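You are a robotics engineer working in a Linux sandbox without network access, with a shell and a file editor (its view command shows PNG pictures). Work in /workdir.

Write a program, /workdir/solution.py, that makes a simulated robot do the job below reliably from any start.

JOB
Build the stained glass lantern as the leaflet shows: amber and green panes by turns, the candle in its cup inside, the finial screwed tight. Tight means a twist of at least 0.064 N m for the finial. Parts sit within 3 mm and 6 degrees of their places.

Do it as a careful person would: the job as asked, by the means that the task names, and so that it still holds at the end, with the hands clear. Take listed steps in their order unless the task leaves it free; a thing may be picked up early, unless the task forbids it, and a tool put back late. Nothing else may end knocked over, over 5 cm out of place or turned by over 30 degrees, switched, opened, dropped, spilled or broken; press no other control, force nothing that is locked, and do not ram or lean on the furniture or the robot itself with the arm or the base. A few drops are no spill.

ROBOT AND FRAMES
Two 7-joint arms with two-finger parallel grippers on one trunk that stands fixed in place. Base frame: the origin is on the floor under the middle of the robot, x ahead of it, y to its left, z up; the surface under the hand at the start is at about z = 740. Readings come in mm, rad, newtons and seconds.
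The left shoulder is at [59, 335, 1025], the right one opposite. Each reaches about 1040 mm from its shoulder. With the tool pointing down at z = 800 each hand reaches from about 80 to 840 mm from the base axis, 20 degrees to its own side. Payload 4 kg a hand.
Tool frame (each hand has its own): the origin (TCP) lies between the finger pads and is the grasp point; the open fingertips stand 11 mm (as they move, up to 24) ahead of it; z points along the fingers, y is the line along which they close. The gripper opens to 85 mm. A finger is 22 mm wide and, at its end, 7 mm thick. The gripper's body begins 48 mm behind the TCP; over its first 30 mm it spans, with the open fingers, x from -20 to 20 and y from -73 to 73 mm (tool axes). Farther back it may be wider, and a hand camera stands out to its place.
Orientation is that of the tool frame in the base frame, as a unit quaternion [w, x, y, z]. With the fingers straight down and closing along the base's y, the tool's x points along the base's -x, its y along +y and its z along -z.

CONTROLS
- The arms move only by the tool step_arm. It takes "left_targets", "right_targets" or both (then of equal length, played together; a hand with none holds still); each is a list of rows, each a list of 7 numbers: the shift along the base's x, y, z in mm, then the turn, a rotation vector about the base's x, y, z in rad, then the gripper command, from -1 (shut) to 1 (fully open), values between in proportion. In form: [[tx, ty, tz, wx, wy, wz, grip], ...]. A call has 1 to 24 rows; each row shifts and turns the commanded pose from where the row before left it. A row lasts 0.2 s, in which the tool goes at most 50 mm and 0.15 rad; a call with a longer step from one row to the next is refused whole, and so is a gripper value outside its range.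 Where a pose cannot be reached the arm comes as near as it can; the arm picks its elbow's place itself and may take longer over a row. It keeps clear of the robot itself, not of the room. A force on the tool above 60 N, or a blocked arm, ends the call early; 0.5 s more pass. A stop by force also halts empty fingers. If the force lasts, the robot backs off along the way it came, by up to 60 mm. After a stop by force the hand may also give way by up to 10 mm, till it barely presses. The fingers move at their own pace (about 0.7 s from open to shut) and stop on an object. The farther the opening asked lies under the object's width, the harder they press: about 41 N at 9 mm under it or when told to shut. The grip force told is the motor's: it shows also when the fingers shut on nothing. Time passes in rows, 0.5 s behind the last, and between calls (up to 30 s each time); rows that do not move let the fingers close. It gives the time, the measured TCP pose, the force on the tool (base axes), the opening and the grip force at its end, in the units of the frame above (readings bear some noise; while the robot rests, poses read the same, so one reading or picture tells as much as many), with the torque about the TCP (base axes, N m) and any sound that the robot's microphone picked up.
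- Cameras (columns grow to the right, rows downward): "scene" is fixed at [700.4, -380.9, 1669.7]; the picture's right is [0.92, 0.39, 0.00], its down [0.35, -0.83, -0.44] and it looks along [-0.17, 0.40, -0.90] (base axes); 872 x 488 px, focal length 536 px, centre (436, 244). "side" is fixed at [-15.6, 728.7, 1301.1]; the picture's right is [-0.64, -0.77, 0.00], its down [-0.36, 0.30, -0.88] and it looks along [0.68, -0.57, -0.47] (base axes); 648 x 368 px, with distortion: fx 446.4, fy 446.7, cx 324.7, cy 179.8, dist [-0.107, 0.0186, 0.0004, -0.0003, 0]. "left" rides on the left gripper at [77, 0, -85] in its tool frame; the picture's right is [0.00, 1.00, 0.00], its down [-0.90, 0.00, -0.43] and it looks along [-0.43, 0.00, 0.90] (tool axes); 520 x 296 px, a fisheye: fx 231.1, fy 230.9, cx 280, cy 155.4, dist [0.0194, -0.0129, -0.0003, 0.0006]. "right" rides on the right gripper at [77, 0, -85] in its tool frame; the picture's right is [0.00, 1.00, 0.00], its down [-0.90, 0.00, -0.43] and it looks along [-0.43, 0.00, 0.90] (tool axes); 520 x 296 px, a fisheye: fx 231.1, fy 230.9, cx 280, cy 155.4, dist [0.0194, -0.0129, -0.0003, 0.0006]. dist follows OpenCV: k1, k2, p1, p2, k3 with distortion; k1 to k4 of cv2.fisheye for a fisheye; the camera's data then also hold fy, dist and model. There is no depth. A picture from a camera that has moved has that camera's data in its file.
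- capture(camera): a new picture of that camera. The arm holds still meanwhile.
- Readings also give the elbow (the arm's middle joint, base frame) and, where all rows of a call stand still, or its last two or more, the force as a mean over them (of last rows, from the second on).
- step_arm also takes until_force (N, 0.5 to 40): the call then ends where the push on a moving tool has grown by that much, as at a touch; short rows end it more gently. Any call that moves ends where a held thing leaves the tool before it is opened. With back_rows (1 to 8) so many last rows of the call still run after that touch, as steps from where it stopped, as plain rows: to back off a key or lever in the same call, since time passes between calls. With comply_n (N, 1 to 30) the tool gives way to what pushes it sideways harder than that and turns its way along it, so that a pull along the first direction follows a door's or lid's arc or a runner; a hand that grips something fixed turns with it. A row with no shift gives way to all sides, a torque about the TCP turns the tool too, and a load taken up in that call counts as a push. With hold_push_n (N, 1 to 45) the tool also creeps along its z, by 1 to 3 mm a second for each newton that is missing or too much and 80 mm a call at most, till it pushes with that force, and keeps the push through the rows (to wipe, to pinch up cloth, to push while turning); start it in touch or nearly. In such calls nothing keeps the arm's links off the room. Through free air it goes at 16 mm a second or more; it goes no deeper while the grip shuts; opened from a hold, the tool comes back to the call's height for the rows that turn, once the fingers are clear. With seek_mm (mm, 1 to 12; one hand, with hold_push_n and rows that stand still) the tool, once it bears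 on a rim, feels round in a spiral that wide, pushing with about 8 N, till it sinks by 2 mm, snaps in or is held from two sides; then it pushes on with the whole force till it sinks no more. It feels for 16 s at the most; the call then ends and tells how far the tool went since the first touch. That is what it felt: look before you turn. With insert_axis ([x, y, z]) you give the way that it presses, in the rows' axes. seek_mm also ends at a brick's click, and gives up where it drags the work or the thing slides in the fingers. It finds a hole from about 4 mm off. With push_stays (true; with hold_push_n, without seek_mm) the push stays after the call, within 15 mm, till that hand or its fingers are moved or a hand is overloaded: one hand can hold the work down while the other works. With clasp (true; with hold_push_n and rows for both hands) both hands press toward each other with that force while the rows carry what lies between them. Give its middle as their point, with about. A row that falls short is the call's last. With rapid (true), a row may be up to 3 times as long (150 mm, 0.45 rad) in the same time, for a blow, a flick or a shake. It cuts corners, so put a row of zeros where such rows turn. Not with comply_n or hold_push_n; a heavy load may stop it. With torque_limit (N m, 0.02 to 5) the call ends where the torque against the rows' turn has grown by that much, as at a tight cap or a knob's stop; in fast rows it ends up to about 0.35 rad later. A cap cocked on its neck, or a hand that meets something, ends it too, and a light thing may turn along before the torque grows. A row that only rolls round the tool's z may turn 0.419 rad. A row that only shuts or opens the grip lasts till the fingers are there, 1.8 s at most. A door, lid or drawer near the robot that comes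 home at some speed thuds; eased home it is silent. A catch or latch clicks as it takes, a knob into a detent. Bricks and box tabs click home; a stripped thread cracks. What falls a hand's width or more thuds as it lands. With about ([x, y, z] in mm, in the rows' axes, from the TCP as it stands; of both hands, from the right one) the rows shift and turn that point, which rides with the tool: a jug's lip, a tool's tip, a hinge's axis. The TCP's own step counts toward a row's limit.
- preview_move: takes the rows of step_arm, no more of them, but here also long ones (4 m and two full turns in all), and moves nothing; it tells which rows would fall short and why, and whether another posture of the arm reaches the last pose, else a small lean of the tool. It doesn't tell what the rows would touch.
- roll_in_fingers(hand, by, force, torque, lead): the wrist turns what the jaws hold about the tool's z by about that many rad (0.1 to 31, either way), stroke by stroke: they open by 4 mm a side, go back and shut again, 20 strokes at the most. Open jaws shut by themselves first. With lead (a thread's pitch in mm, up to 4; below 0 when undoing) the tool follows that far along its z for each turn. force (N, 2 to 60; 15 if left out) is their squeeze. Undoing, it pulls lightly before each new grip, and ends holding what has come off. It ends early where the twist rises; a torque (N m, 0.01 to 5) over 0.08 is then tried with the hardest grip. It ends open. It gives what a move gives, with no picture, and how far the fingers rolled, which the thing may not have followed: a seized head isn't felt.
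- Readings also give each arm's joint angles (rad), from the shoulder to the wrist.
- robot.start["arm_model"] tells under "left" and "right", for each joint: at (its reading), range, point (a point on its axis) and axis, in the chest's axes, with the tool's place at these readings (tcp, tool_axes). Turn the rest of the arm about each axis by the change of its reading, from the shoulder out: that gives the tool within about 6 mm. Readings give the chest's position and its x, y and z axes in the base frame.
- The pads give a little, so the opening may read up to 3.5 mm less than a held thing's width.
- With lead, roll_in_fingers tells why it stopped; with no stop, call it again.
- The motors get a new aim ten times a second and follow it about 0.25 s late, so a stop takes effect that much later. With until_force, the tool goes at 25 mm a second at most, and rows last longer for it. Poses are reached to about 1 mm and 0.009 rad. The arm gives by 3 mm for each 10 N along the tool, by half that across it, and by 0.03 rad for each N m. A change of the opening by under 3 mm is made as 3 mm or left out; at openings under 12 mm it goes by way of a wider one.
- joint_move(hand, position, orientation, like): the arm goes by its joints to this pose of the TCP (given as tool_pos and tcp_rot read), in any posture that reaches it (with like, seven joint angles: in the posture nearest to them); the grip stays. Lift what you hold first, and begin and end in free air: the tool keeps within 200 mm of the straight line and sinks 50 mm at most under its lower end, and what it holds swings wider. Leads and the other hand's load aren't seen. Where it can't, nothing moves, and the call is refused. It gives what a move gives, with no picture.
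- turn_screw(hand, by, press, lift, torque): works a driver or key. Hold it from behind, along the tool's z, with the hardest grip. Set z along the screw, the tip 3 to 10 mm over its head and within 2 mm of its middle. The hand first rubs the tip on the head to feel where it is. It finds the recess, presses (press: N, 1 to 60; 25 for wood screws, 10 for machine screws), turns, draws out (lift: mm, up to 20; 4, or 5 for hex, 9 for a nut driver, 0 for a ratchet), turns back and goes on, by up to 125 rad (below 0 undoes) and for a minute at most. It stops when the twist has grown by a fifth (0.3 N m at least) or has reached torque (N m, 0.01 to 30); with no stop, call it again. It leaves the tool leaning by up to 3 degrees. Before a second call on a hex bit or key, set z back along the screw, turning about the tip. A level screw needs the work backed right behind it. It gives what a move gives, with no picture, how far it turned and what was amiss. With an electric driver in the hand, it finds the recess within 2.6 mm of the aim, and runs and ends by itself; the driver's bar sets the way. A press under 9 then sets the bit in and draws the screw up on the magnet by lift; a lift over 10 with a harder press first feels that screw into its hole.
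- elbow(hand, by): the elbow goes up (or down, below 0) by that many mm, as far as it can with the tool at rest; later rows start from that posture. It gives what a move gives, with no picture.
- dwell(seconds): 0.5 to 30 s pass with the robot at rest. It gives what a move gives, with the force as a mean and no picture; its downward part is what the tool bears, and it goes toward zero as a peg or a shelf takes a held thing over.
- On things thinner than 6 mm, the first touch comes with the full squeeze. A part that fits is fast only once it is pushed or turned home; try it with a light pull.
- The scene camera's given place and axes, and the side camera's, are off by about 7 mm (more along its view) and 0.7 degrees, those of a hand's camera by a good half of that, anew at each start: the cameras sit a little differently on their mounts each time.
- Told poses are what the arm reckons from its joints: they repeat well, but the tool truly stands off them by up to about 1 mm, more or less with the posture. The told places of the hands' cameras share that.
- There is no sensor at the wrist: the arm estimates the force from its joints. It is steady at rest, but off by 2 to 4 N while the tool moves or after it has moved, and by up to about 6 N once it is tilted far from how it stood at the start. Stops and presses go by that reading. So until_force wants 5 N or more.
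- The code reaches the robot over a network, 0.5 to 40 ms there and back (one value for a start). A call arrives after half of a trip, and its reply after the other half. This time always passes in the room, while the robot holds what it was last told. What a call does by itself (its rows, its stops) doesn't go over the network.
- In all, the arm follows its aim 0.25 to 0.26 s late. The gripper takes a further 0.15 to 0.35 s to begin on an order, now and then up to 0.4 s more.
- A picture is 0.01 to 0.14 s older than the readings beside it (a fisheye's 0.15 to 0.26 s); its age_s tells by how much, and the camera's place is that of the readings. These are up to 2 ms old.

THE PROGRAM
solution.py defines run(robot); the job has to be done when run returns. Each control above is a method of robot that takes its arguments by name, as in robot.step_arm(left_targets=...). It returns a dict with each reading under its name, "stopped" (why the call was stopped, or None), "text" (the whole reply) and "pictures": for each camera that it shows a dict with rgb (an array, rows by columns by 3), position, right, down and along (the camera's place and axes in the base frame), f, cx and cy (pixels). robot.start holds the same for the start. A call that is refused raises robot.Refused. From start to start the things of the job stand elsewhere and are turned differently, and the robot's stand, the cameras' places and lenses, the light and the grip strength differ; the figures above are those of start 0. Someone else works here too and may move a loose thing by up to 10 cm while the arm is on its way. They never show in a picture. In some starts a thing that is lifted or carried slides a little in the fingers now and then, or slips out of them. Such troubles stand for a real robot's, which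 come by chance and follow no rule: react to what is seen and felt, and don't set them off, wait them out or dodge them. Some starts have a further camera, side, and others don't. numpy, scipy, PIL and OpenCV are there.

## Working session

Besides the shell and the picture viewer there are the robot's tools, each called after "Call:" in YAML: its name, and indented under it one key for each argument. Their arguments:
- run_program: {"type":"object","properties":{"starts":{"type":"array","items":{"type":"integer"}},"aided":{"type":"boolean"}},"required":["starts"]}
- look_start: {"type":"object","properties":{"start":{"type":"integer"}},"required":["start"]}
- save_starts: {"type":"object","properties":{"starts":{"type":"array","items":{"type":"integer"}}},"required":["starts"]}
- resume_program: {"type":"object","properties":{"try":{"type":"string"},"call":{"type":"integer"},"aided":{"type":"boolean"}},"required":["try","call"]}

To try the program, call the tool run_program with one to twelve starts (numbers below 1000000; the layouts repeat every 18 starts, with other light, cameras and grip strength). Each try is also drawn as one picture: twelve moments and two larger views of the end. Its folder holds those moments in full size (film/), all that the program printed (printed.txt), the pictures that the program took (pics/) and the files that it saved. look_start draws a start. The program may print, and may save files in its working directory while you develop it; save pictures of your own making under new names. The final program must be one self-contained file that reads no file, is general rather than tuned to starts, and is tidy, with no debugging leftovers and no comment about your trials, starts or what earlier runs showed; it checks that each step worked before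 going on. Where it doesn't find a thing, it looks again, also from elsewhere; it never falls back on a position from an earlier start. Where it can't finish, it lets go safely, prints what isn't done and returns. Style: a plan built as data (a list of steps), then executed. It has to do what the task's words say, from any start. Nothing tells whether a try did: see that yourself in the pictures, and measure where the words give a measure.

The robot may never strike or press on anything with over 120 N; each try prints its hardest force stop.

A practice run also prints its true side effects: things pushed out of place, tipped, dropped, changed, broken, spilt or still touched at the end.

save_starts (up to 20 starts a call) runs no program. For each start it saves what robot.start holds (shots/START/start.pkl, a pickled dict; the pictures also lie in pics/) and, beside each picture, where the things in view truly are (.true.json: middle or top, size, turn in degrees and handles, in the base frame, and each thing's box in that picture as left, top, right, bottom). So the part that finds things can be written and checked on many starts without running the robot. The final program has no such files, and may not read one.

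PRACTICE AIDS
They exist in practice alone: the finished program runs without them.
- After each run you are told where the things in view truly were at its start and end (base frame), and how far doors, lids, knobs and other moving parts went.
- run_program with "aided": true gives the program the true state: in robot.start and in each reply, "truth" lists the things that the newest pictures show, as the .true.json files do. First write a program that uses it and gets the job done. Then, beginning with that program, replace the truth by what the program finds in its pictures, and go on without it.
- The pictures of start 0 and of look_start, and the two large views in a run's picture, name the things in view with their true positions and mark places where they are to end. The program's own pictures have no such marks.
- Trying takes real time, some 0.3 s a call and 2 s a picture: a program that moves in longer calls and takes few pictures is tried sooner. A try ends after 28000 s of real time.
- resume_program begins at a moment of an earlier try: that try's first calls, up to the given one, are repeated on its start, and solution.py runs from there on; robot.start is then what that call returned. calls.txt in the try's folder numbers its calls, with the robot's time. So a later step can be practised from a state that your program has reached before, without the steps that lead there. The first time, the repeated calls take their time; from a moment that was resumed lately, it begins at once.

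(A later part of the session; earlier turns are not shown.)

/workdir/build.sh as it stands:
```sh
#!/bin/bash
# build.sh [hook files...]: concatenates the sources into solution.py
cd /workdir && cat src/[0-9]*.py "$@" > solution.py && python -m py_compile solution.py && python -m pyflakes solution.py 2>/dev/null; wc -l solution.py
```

```bash
cd /workdir; ./build.sh >/dev/null; awk '/^\[12\]/,/^\[21\]/' runs/053_start3053/notes.txt | grep -v "on_table FAIL" | cut -c1-230; echo ...; awk '/^\[89\]/,/^\[91\]/' runs/053_start3053/notes.txt | grep -v "FAIL" | cut -c1-250 | head -30;  awk '/^\[106\]/,/^\[107\]/' runs/053_start3053/notes.txt | grep -v "FAIL" | cut -c1-250 | head -20; echo; awk '/^\[47\]/,/^\[48\]/' runs/053_start3056/notes.txt | grep -v "FAIL" | cut -c1-250
```

```text
[12] t=108 call=81 left grasp<take<pick<fit_pane w=56.1 [681.6, 306.1, 850.3]
   fit amber in_slot OK [0.77, 0.77, 0.77, 0.46, 0.39] moved [0.5, 0.3, -0.0] err [0.2, 0.7, -0.0] tilt 2/1.4
SETBACK CARDS
== recover t 115.7
   >> step_arm 118.6 move<let_go<recover ['left hand out of reach, approached as far as the arm can: row 2 (row 2: joint 4, 6 at its end (1 is at the shoulder); short by 4.0 mm and 0.0 rad)']
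SETBACK the left hand did not get to its goal (out of reach)
== fit_pane amber 0 t 118.6
[13] t=122 call=95 left grasp<take<take<pick w=72.1 [701.9, 305.9, 905.3]
   fit amber on_table OK [0.66] moved [0.0, -0.1, 0.0] err [-11.0, 8.2, -23.0] tilt 27/0.0
SETBACK the fingers missed the amber pane
== recover t 129.5
== fit_pane amber 0 t 132.7
[14] t=135 call=109 left grasp<take<take<pick w=72.1 [717.2, 280.1, 904.1]
   fit rack on_table OK [0.76] moved [0.3, -0.5, -0.0] err [0.1, 0.5, -0.0] tilt 0/0.0
   fit amber in_slot OK [0.58, 0.48, 0.5, 0.53, 0.34] moved [0.1, -0.2, 0.0] err [0.4, -0.0, -0.1] tilt 5/2.9
[15] t=142 call=116 left grasp<take<take<pick w=58.5 [723.0, 277.2, 851.2]
   fit amber in_slot OK [0.6, 0.57, 0.61, 0.57, 0.5] moved [-1.8, -2.1, 0.0] err [-0.8, -1.7, -0.1] tilt 5/3.9
[16] t=153 call=123 left look_at_load<insert<fit_pane w=58.5 [516.1, 137.5, 982.9]
   fit amber in_hand OK [0.46, 0.48, 0.41, 0.36] moved [0.2, -0.1, -0.5] err [16.1, 21.2, -10.0] tilt 29/0.2
   fit frame on_table OK [0.73] moved [0.9, 0.6, 0.0] err [-0.4, 0.6, 0.5] tilt 0/0.0
[17] t=164 call=131 left views_of<confirm<fit_pane w=63.9 [518.8, 137.7, 905.6]
   fit frame on_table OK [0.72] moved [-0.2, 0.4, 0.0] err [-0.6, 1.1, 0.5] tilt 0/0.0
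   fit amber in_seat FAIL [0.35, 0.35, 0.24] moved [0.0, 0.0, 0.0] err [22.4, 36.4, -11.0] tilt 47/0.0
[18] t=166 call=134 left look_from<look_at<views_of<confirm w=63.9 [498.1, 84.9, 920.1]
   fit frame on_table OK [0.78] moved [0.1, -0.3, 0.0] err [-0.5, 0.7, 0.5] tilt 0/0.0
   fit amber in_seat OK [0.6, 0.28, 0.25] moved [0.7, -1.4, -10.8] err [23.7, 34.5, -21.8] tilt 47/0.6
[19] t=170 call=137 left look_from<look_at<views_of<confirm w=63.9 [581.1, 130.7, 919.9]
   fit frame on_table OK [0.77] moved [0.0, 0.1, -0.0] err [-0.4, 0.9, 0.5] tilt 0/0.0
   fit amber in_seat FAIL [0.25, 0.32, 0.39] moved [0.0, 0.0, 0.0] err [22.5, 36.2, -11.0] tilt 47/0.0
[20] t=174 call=140 left look_from<look_at<views_of<confirm w=63.9 [513.4, 197.5, 920.5]
   fit frame on_table OK [0.91] moved [0.5, -0.3, 0.0] err [0.0, 0.5, 0.5] tilt 0/0.0
   fit amber in_seat FAIL [0.13, 0.14, 0.19] moved [0.0, 0.0, 0.0] err [23.2, 35.8, -11.0] tilt 47/0.0
[21] t=175 call=142 left views_of<find<track_down<confirm w=63.9 [513.4, 197.5, 920.4]
...
[89] t=831 call=425 left look_from<find<bring_out<pick w=85.3 [519.8, 250.1, 940.0]
SETBACK the amber pane is not found
== recover t 831.4
== fit_pane amber 2 t 843.5
SETBACK the left hand did not get to its goal (out of reach)
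== recover t 850.6
SETBACK the left hand did not get to its goal (out of reach)
== fit_pane amber 2 t 852.2
SETBACK the left hand did not get to its goal (out of reach)
== recover t 856.9
SETBACK the left hand did not get to its goal (out of reach)
== put_down t 858.3
== fit_pane amber 2 t 858.3
SETBACK the left hand did not get to its goal (out of reach)
== recover t 863.0
SETBACK the left hand did not get to its goal (out of reach)
== fit_pane amber 2 t 864.5
[90] t=866 call=450 left views_of<find<bring_out<pick w=0.0 [351.4, 56.2, 904.3]
[91] t=870 call=453 left look_from<look_at<views_of<find w=0.0 [288.5, 32.2, 1000.7]
[106] t=1021 call=509 left look_from<find<bring_out<pick w=0.0 [519.6, 249.3, 939.4]
SETBACK the amber pane is not found
== recover t 1021.4
== fit_pane amber 2 t 1033.9
SETBACK the left hand did not get to its goal (out of reach)
== recover t 1039.2
SETBACK the left hand did not get to its goal (out of reach)
== put_down t 1040.7
== fit_pane amber 2 t 1040.7
SETBACK the left hand did not get to its goal (stopped in row 1 (left hand): the force on the tool passed its limit at 60 N (the readings are from after the stop); the commanded pose is now the measured one)
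== recover t 1046.4
== fit_pane amber 2 t 1047.8
SETBACK the left hand did not get to its goal (out of reach)
== recover t 1051.8
SETBACK the left hand did not get to its goal (out of reach)
== fit_pane amber 2 t 1053.2
[107] t=1055 call=534 left views_of<find<bring_out<pick w=0.0 [350.9, 56.5, 904.5]

[47] t=351 call=298 right grasp<pass_on<pick<fit_pane w=56.0 [448.3, -229.3, 760.4]
   fit green on_table OK [0.88] moved [0.4, 0.8, -0.0] err [0.8, 0.8, -0.0] tilt 90/90.0
   >> step_arm 378.4 move<pass_on<pick<fit_pane ['right hand out of reach, approached as far as the arm can: row 2 (row 2: joint 4 at its end (1 is at the shoulder); short by 8.0 mm and 0.0 rad)']
SETBACK the right hand did not get to its goal (out of reach)
== recover t 378.4
== fit_pane green 3 t 383.6
   elbow right 386.9 [87.0, -350.1, 1443.9]
   elbow right 394.8 [179.0, -338.0, 1428.0]
[48] t=403 call=326 left look_at_load<insert<fit_pane w=56.0 [515.7, -27.3, 981.5]
```

```bash
cd /workdir && ls && cat build.sh && wc -l src/*.py && cat src/10_geometry.py src/15_things.py src/20_arm.py
```

```text
__pycache__
build.sh
dev
pics
runs
shots
solution.py
src
start0
tmp
#!/bin/bash
# build.sh [hook files...]: concatenates the sources into solution.py
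cd /workdir && cat src/[0-9]*.py "$@" > solution.py && python -m py_compile solution.py && python -m pyflakes solution.py 2>/dev/null; wc -l solution.py
   77 src/10_geometry.py
  195 src/15_things.py
  188 src/20_arm.py
  355 src/30_vision.py
  247 src/40_bench.py
  652 src/50_job.py
 1714 total
"""Builds the stained glass lantern: cup, candle, six panes, roof and finial.

Lengths are in mm and angles in degrees unless a name says otherwise. A pose is a 4 x 4 matrix in
the base frame. Each thing has its origin in the middle of its foot, with z along its axis.
"""
import heapq
import itertools

import cv2
import numpy as np
from numpy.linalg import inv, norm
from scipy import ndimage
from scipy.spatial import ConvexHull
from scipy.spatial.transform import Rotation


class Setback(Exception):
    """A step did not work out; it may be tried again."""


# ------------------------------------------------------------------------------------- geometry

def shift(x=0.0, y=0.0, z=0.0):
    pose = np.eye(4)
    pose[:3, 3] = x, y, z
    return pose


def twist(six):
    """The pose that shifts by six[:3] and turns by the rotation vector six[3:] (rad)."""
    pose = shift(*six[:3])
    pose[:3, :3] = cv2.Rodrigues(np.array(six[3:], float))[0]
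    return pose


def turn_x(angle):
    return twist([0, 0, 0, np.radians(angle), 0, 0])


def turn_y(angle):
    return twist([0, 0, 0, 0, np.radians(angle), 0])


def turn_z(angle):
    return twist([0, 0, 0, 0, 0, np.radians(angle)])


def place(pose):
    return pose[:3, 3]


def apply(pose, points):
    return np.asarray(points, float) @ pose[:3, :3].T + pose[:3, 3]


def rotation_vector(pose):
    return Rotation.from_matrix(pose[:3, :3]).as_rotvec()


def bearing(vector):
    return np.degrees(np.arctan2(vector[1], vector[0]))


def wrap(angle, period=360.0):
    return (angle + period / 2) % period - period / 2


def at_height(pose, z):
    return shift(z=z - pose[2, 3]) @ pose


DOWN = turn_y(180)


def pointing_down(x, y, z, yaw):
    """A tool pose with the fingers down; the camera then stands out towards yaw + 180."""
    return shift(x, y, z) @ turn_z(yaw) @ DOWN


# --------------------------------------------------------------------------------------- things

TABLE_Z = 740.0

# The colour of each material as the logarithms of brightness, red/green and blue/green, all relative
# to the table near by: their means, spreads and correlations. "dark" is the frame and the roof,
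# "pale" the candle's top and the panes' diamonds, "other" the fingers and the panes' rims.
PALETTE = {
    "table": ((0.0, 0.0, 0.0), (0.08, 0.011, 0.023), (0.0, 0.1, 0.1)),
    "dark": ((-1.18, 0.19, -0.29), (0.4, 0.042, 0.093), (-0.4, 0.6, -0.7)),
    "brass": ((-0.55, 0.31, -0.87), (0.38, 0.094, 0.28), (-0.65, 0.55, -0.85)),
    "wood": ((-0.25, 0.22, -0.35), (0.29, 0.026, 0.05), (-0.3, 0.5, -0.5)),
    "amber": ((-0.66, 0.4, -0.79), (0.33, 0.07, 0.34), (-0.2, 0.3, -0.8)),
    "green": ((-0.83, -0.32, -0.45), (0.3, 0.22, 0.15), (0.1, 0.6, 0.3)),
    "pale": ((0.08, 0.06, -0.12), (0.33, 0.042, 0.087), (-0.7, 0.75, -0.85)),
    "wax": ((-0.11, 0.04, -0.11), (0.28, 0.015, 0.05), (-0.1, 0.6, -0.3)),
    "other": ((-1.1, 0.01, -0.05), (0.5, 0.029, 0.06), (0.1, 0.3, -0.2)),
}
MATERIALS = list(PALETTE)
TABLE, BRASS, OTHER = map(MATERIALS.index, ("table", "brass", "other"))


class Solid:
    """A convex body of one material."""

    def __init__(self, material, points):
        hull = ConvexHull(points)
        self.material = MATERIALS.index(material)
        self.points = hull.points[hull.vertices]
        self.planes = np.unique(hull.equations.round(5), axis=0)
        self.middle = self.points.mean(0)
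        self.size = norm(self.points - self.middle, axis=1).max()

    def distance(self, origin, rays):
        """How far each ray goes until it meets the solid; infinite where it misses."""
        result = np.full(len(rays), np.inf)
        offset = self.middle - origin
        close = offset @ offset - (rays @ offset) ** 2 < self.size ** 2
        if close.any():
            slope = rays[close] @ self.planes[:, :3].T + 1e-12
            cut = -(self.planes[:, :3] @ origin + self.planes[:, 3]) / slope
            enter, leave = np.where(slope < 0, cut, 0).max(1), np.where(slope > 0, cut, np.inf).min(1)
            result[close] = np.where(enter < leave, enter, np.inf)
        return result


def rings(corners, *profile):
    """The corners of regular polygons, each given as (radius, z)."""
    angles = np.linspace(0, 2 * np.pi, corners, endpoint=False)
    return np.array([[r * np.cos(a), r * np.sin(a), z] for r, z in profile for a in angles])


def box(xs, ys, zs):
    return np.array(list(itertools.product(xs, ys, zs)), float)


def span(half):
    return -half, half


def frame_solids():
    wing = apply(turn_z(30), box((51, 61), (-24.4,), (14, 114.5)))
    post = np.vstack([wing, wing * [1, -1, 1], box((70.5,), (0,), (14, 114.5))])
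    return [Solid("dark", rings(6, (82, 0), (83, 7), (72, 16))),
            Solid("brass", rings(24, (27, 37), (27, 40))),
            *(Solid("dark", apply(turn_z(angle), post)) for angle in range(0, 360, 60))]


def pane_solids(colour):
    glass = box(span(0.02), span(27.6), (0.9, 99.3))
    diamond = np.vstack([box(span(0.02), span(16), (50.9,)), box(span(0.02), (0,), (22.2, 79.6))])
    return [Solid("other", box(span(1.9), span(27.5), (1, 100))),
            *(Solid(colour, glass + [x, 0, 0]) for x in span(2)),
            *(Solid("pale", diamond + [x, 0, 0]) for x in span(2.1))]


def hand_solids(width):
    tip, half = fingertip(width), width / 2
    pad = np.vstack([box(span(9.7), (half - 0.5, half + 6.5), (tip - 1.2, tip - 38)),
                     box(span(5), (half + 15,), (tip - 9.5, tip - 38))])
    links = np.vstack([box(span(19), (half - 2, half + 26), (tip - 38,)),
                       box(span(20), (5, half + 40), (-55,))])
    return [Solid("other", part * [1, side, 1]) for part in (pad, links) for side in (1, -1)]


SHAPES = {
    "frame": frame_solids(),
    "cup": [Solid("brass", rings(24, (22.4, 0), (22.2, 23.8)))],
    "candle": [Solid("wax", rings(24, (18.6, 0), (18.6, 41.5))),
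               Solid("pale", rings(24, (18.62, 41.4), (18.62, 41.6))),
               Solid("other", rings(6, (0.9, 41.6), (0.9, 49)))],
    "amber": pane_solids("amber"),
    "green": pane_solids("green"),
    "rack": [Solid("wood", box(span(70), span(36), (0, 27.5)))],
    "roof": [Solid("dark", rings(6, (78.5, 0), (82.2, 10.5), (18.5, 44.5))),
             Solid("brass", rings(24, (16.1, 44), (16.1, 63))),
             Solid("brass", rings(8, (3, 63), (3, 76)))],
    "finial": [Solid("brass", rings(16, (11.8, 0), (11.8, 14))),
               Solid("brass", rings(8, (6, 14), (6, 20))),
               Solid("brass", rings(16, (6, 19), (12.3, 25.5), (11.2, 32.5), (1.5, 46)))],
}
PANES = ("amber", "green")
ROUND = ("cup", "finial", "candle")
UPRIGHT = np.eye(4)
SLOTS = [shift(x, 0, 8) for x in (-48, 0, 48)]      # the seats of the panes in a rack
IN_SLOT = [     # how a pane may stand in its seat: leaning on a side, or askew with a corner out
    *(turn_y(lean) for lean in span(2)),
    *(shift(y=-22 * side) @ turn_x(21 * side) @ shift(y=28 * side) for side in span(1)),
]
LEANING = [turn_z(side) @ shift(-30, 0, 20) @ turn_y(20) for side in (0, 180)]      # on a rack, against a pane
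LYING = {       # a thing on its side, with its middle over the origin and its foot towards x
    kind: shift(z=height) @ turn_y(-90) @ shift(z=-length / 2)
    for kind, height, length in (("cup", 22.4, 24), ("candle", 18.6, 49), ("finial", 12.1, 46),
                                 ("amber", 2, 100), ("green", 2, 100))
}
ON_EDGE = shift(z=28) @ turn_x(90) @ shift(z=-50)       # a pane on its long edge
SYMMETRY = {"frame": 60, "roof": 60, "rack": 180}


def rests(kind):
    """The ways in which a thing may rest on the table."""
    return [UPRIGHT] if kind in SYMMETRY else [UPRIGHT, LYING[kind]] + [ON_EDGE] * (kind in PANES)


def rests_all_round(kind):
    """The poses in which a thing may rest on the table, around the origin."""
    if kind in SYMMETRY or kind in PANES:
        return [turn_z(angle) @ rest for rest in rests(kind) for angle in range(0, SYMMETRY.get(kind, 180), 10)]
    return [UPRIGHT] + [turn_z(angle) @ LYING[kind] for angle in range(0, 360, 15)]


def same_pane(pose):
    """The four poses in which a pane fills the same space."""
    return [pose @ end @ face for end in (UPRIGHT, shift(z=100) @ turn_x(180)) for face in (UPRIGHT, turn_z(180))]


class Thing:
    """A thing rides on its carrier, which is another thing, an arm or None for the table."""

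    def __init__(self, kind, seat=None, carrier=None, solids=None):
        self.kind, self.seat, self.carrier = kind, seat, carrier
        self.solids = solids or SHAPES[kind]
        self.corners = np.vstack([solid.points for solid in self.solids])
        self.materials = list({solid.material for solid in self.solids})
        self.doubt = 0.0        # by how much better than usual a picture must confirm it
        self.awkward = False    # whether the fingers failed to get at it where it is

    @property
    def pose(self):
        return self.seat if self.carrier is None else self.carrier.pose @ self.seat

    @pose.setter
    def pose(self, pose):
        self.seat = pose if self.carrier is None else inv(self.carrier.pose) @ pose

    def hand_over(self, carrier):
        pose, self.carrier = self.pose, carrier
        self.pose = pose

    def rides_on(self, other):
        return self.carrier is other or isinstance(self.carrier, Thing) and self.carrier.rides_on(other)

    @property
    def is_racked(self):
        return isinstance(self.carrier, Thing) and self.carrier.kind == "rack"

    @property
    def middle(self):
        return apply(self.pose, [0, 0, self.corners[:, 2].max() / 2])

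    @property
    def rest(self):
        """The way of resting that is nearest to how it stands, or to how it hangs under a hand that points down."""
        up = -self.seat[2, :3] if isinstance(self.carrier, Arm) else self.pose[2, :3]
        return max(rests(self.kind), key=lambda rest: rest[2, :3] @ up)

    @property
    def name(self):
        return self.kind + " pane" * (self.kind in PANES)


def cast(origin, rays, things):
    """The solid that each ray meets first (or None), its material and its distance."""
    solids = np.full(len(rays), None)
    materials, least = np.full(len(rays), TABLE), np.full(len(rays), np.inf)
    for thing in things:
        pose = thing.pose
        start, directions = (origin - place(pose)) @ pose[:3, :3], rays @ pose[:3, :3]
        for solid in thing.solids:
            distance = solid.distance(start, directions)
            nearer = distance < least
            solids[nearer], materials[nearer], least[nearer] = solid, solid.material, distance[nearer]
    return solids, materials, least


# ----------------------------------------------------------------------------------------- arms

ROW_SHIFT = 40.0        # per row in free air
ROW_TURN = 0.14         # rad per row
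MAX_ROWS = 24
TOUCH = 6.0             # N
WALL_SIDE = -430.0      # the y beyond which an arm may meet a wall
USUAL_POSTURE = [0.0, 0.5, 0.0, 1.4, 0.0, 1.3, 0.0]     # rad
PARKED = {"left": pointing_down(420, 500, TABLE_Z + 270, 90), "right": pointing_down(430, -360, TABLE_Z + 270, -90)}


def fingertip(width):
    """How far the fingertips stand ahead of the TCP at this opening."""
    return np.sqrt(57.2 ** 2 - (width / 2 - 6.1) ** 2) - 33.0


def hand_points(width):
    """Points on the outside of the hand, in the tool frame."""
    tip, half = fingertip(width), width / 2
    fingers = [box((-11, 0, 11), span(y), (z,)) for y, z in
               ((half, tip), (half + 7, tip), (half + 13, tip - 12), (half + 24, tip - 36))]
    body = [box((-20, 0, 20), np.linspace(-y, y, 7), (z,)) for y, z in ((half + 34, tip - 46), (70, -62))]
    camera = box((-60, 60, 80, 100), (-22, 0, 22), (-65, -105))
    wrist = rings(8, *((48, z) for z in range(-100, -311, -35)))
    return np.vstack([*fingers, *body, camera, wrist])


class Arm:
    """One arm with its gripper. Each move starts from the measured pose."""

    def __init__(self, robot, side):
        self.robot, self.side = robot, side
        self.sign = 1 if side == "left" else -1
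        self.other_hand = place(PARKED["right" if side == "left" else "left"])      # while this one works
        model = robot.start["arm_model"][side]
        shoulder, elbow, wrist = np.array(model["point"])[[1, 3, 5]]
        self.shoulder = shoulder @ np.array(robot.start["chest axes"]) + robot.start["chest position"]
        self.length = norm(elbow - shoulder) + norm(wrist - elbow)
        self.hand_length = norm(model["tcp"] - wrist)
        self.roll_sense = np.sign(np.dot(model["axis"][6], model["tool_axes"][2]))
        self.read(robot.start)
        self.grip = min(self.width / 42.5 - 1, 1.0)
        self.mount = np.eye(4)      # correction of the told camera pose
        self.whites = []            # the table's tint in each picture of its camera
        self.held = None            # the thing in its fingers

    def read(self, reply):
        w, x, y, z = reply[self.side + "_tcp_rot"]
        self.pose = shift(*reply[self.side + "_tool_pos"])
        self.pose[:3, :3] = Rotation.from_quat([x, y, z, w]).as_matrix()
        self.width = reply[self.side + "_grip_width"]
        self.elbow = reply[self.side + "_elbow"] - self.shoulder
        self.joints = reply[self.side + "_joint angles"]
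        return reply

    def call(self, control, **arguments):
        return self.read(getattr(self.robot, control)(hand=self.side, **arguments))

    def wrist(self, pose):
        """The wrist's middle, seen from the shoulder."""
        return apply(pose, [0, 0, -self.hand_length]) - self.shoulder

    def distance(self, points):
        """How far the points are from the shoulder, seen from above."""
        return norm(points[..., :2] - self.shoulder[:2], axis=-1)

    def leeway(self, points):
        """How far the points lie inside the area in which the hand works well."""
        return np.minimum(650 - self.distance(points), norm((points - self.other_hand)[..., :2], axis=-1) - 260)

    def within_reach(self, pose):
        """The pose, drawn level towards the shoulder as far as the arm's length demands."""
        wrist = self.wrist(pose)
        most = np.sqrt((self.length - 8) ** 2 - wrist[2] ** 2)
        return shift(*wrist[:2] * min(most / norm(wrist[:2]) - 1, 0)) @ pose

    def waypoints(self, goals, step=ROW_SHIFT, turn=ROW_TURN):
        """Poses along straight lines from here through the goals, and the last joint's offset (rad) from
        the middle of its range at each goal. The hand spins the way that keeps this offset least."""
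        poses, offsets, room = [self.pose], [], -self.roll_sense * self.joints[6]
        for start, goal in zip([self.pose, *goals], goals):
            change = goal @ inv(start)
            spin = np.arctan2(change[1, 0] - change[0, 1], change[0, 0] + change[1, 1])
            swing = np.radians(wrap(bearing(self.wrist(goal)) - bearing(self.wrist(start))))
            offset = wrap(room + spin - swing, 2 * np.pi)
            spin, room = offset - room + swing, offset
            lean = rotation_vector(inv(start) @ turn_z(-np.degrees(spin)) @ goal)
            way = place(goal) - place(start)
            count = int(max(norm(way) / step, np.hypot(spin, norm(lean)) / turn)) + 1
            for part in np.arange(1, count + 1) / count:
                poses.append(turn_z(np.degrees(spin * part)) @ start @ twist([0, 0, 0, *lean * part]))
                poses[-1][:3, 3] = place(start) + way * part
            offsets.append(abs(offset))
        return poses, offsets

    def rows(self, goals, step=ROW_SHIFT, turn=ROW_TURN):
        poses = self.waypoints(goals, step, turn)[0]
        return [np.r_[place(b) - place(a), rotation_vector(b @ inv(a)), self.grip].tolist()
                for a, b in zip(poses, poses[1:])]

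    def strain(self, *goals):
        """How far (rad) the last joint would get from the middle of its range at these poses."""
        return max(self.waypoints(goals, step=2000, turn=1.2)[1])

    def is_clear(self, pose):
        return norm((apply(pose, hand_points(85)) - self.other_hand)[:, :2], axis=1).min() > 150

    def can_pass(self, goals):
        if any(norm(self.wrist(goal)) > self.length - 4 or not self.is_clear(goal) for goal in goals):
            return False
        if self.strain(*goals) > 2.85:
            return False
        rows = self.rows(goals, step=2000, turn=1.2)
        return "every row is in reach" in self.robot.preview_move(**{self.side + "_targets": rows})["text"]

    def play(self, rows, **options):
        """Plays the rows; returns why they were stopped, or None."""
        for first in range(0, len(rows), MAX_ROWS):
            targets = {self.side + "_targets": rows[first:first + MAX_ROWS]}
            stopped = self.read(self.robot.step_arm(**targets, **options))["stopped"]
            if stopped and "left the tool" in stopped:
                raise Setback(f"something slipped out of the {self.side} hand")
            if stopped:
                return stopped
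        return None

    def move(self, *goals, step=ROW_SHIFT):
        """Moves through free air, and backs off from what it meets. Towards the wall's side it goes
        in short legs, with an eye on the elbow."""
        rows, stopped = self.rows(goals, step), None
        leg = 5 if goals[-1][1, 3] < -150 else MAX_ROWS
        while rows and not stopped:
            start = place(self.pose)
            stopped, rows = self.play(rows[:leg]), rows[leg:]
            if stopped:
                back = start - place(self.pose)
                self.play(self.rows([shift(*back * 40 / max(norm(back), 40)) @ self.pose], step=15))
            elif rows and self.shoulder[1] + self.elbow[1] < WALL_SIDE + 30:
                self.tuck_elbow()
        miss = inv(self.pose) @ goals[-1]
        if stopped or norm(place(miss)) > 12 or norm(rotation_vector(miss)) > 0.06:
            raise Setback(f"the {self.side} hand did not get to its goal ({stopped or 'out of reach'})")

    def settle(self, goal):
        """Moves, and makes up for what the joints' friction left over."""
        self.move(goal)
        for _ in range(2):
            if norm(place(goal) - place(self.pose)) > 0.6:
                self.move(goal)
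        if norm(place(goal) - place(self.pose)) > 3:
            raise Setback(f"the {self.side} hand does not settle at its goal")

    def feel(self, way, step=4.0, force=TOUCH):
        """Shifts the hand slowly by way; returns whether it was stopped by a touch."""
        count, goal = int(norm(way) / step) + 1, place(self.pose) + way
        row = [float(part / count) for part in way] + [0.0, 0.0, 0.0, self.grip]
        if self.play([row] * count, until_force=force):
            return True
        if norm(goal - place(self.pose)) > 12:
            raise Setback(f"the {self.side} hand did not get to its goal")
        return False

    def tuck_elbow(self):
        """Raises the elbow if it has strayed outwards, where there may be a wall."""
        wrist = self.wrist(self.pose)
        normal = np.cross(wrist, self.elbow)
        if self.sign * normal[2] / norm(normal) > 0.22 * norm(wrist[:2]) / norm(wrist):
            self.call("elbow", by=200)

    def is_twisted(self):
        """Whether the shoulder or the wrist stands turned over, so that a joint would soon meet its end."""
        return max(abs(self.joints[0]), abs(self.joints[4])) > 1.6

    def untwist(self):
        x, y, z, w = Rotation.from_matrix(self.pose[:3, :3]).as_quat().tolist()
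        self.call("joint_move", position=place(self.pose).tolist(), orientation=[w, x, y, z], like=USUAL_POSTURE)

    def rest(self):
        """Waits for the fingers; once more if that is cut short."""
        for _ in range(2):
            if not self.read(self.robot.step_arm(**{self.side + "_targets": [[0.0] * 6 + [self.grip]]}))["stopped"]:
                return

    def jaws(self, width):
        self.grip = float(np.clip(width / 42.5 - 1, -1, 1))
        self.rest()
```

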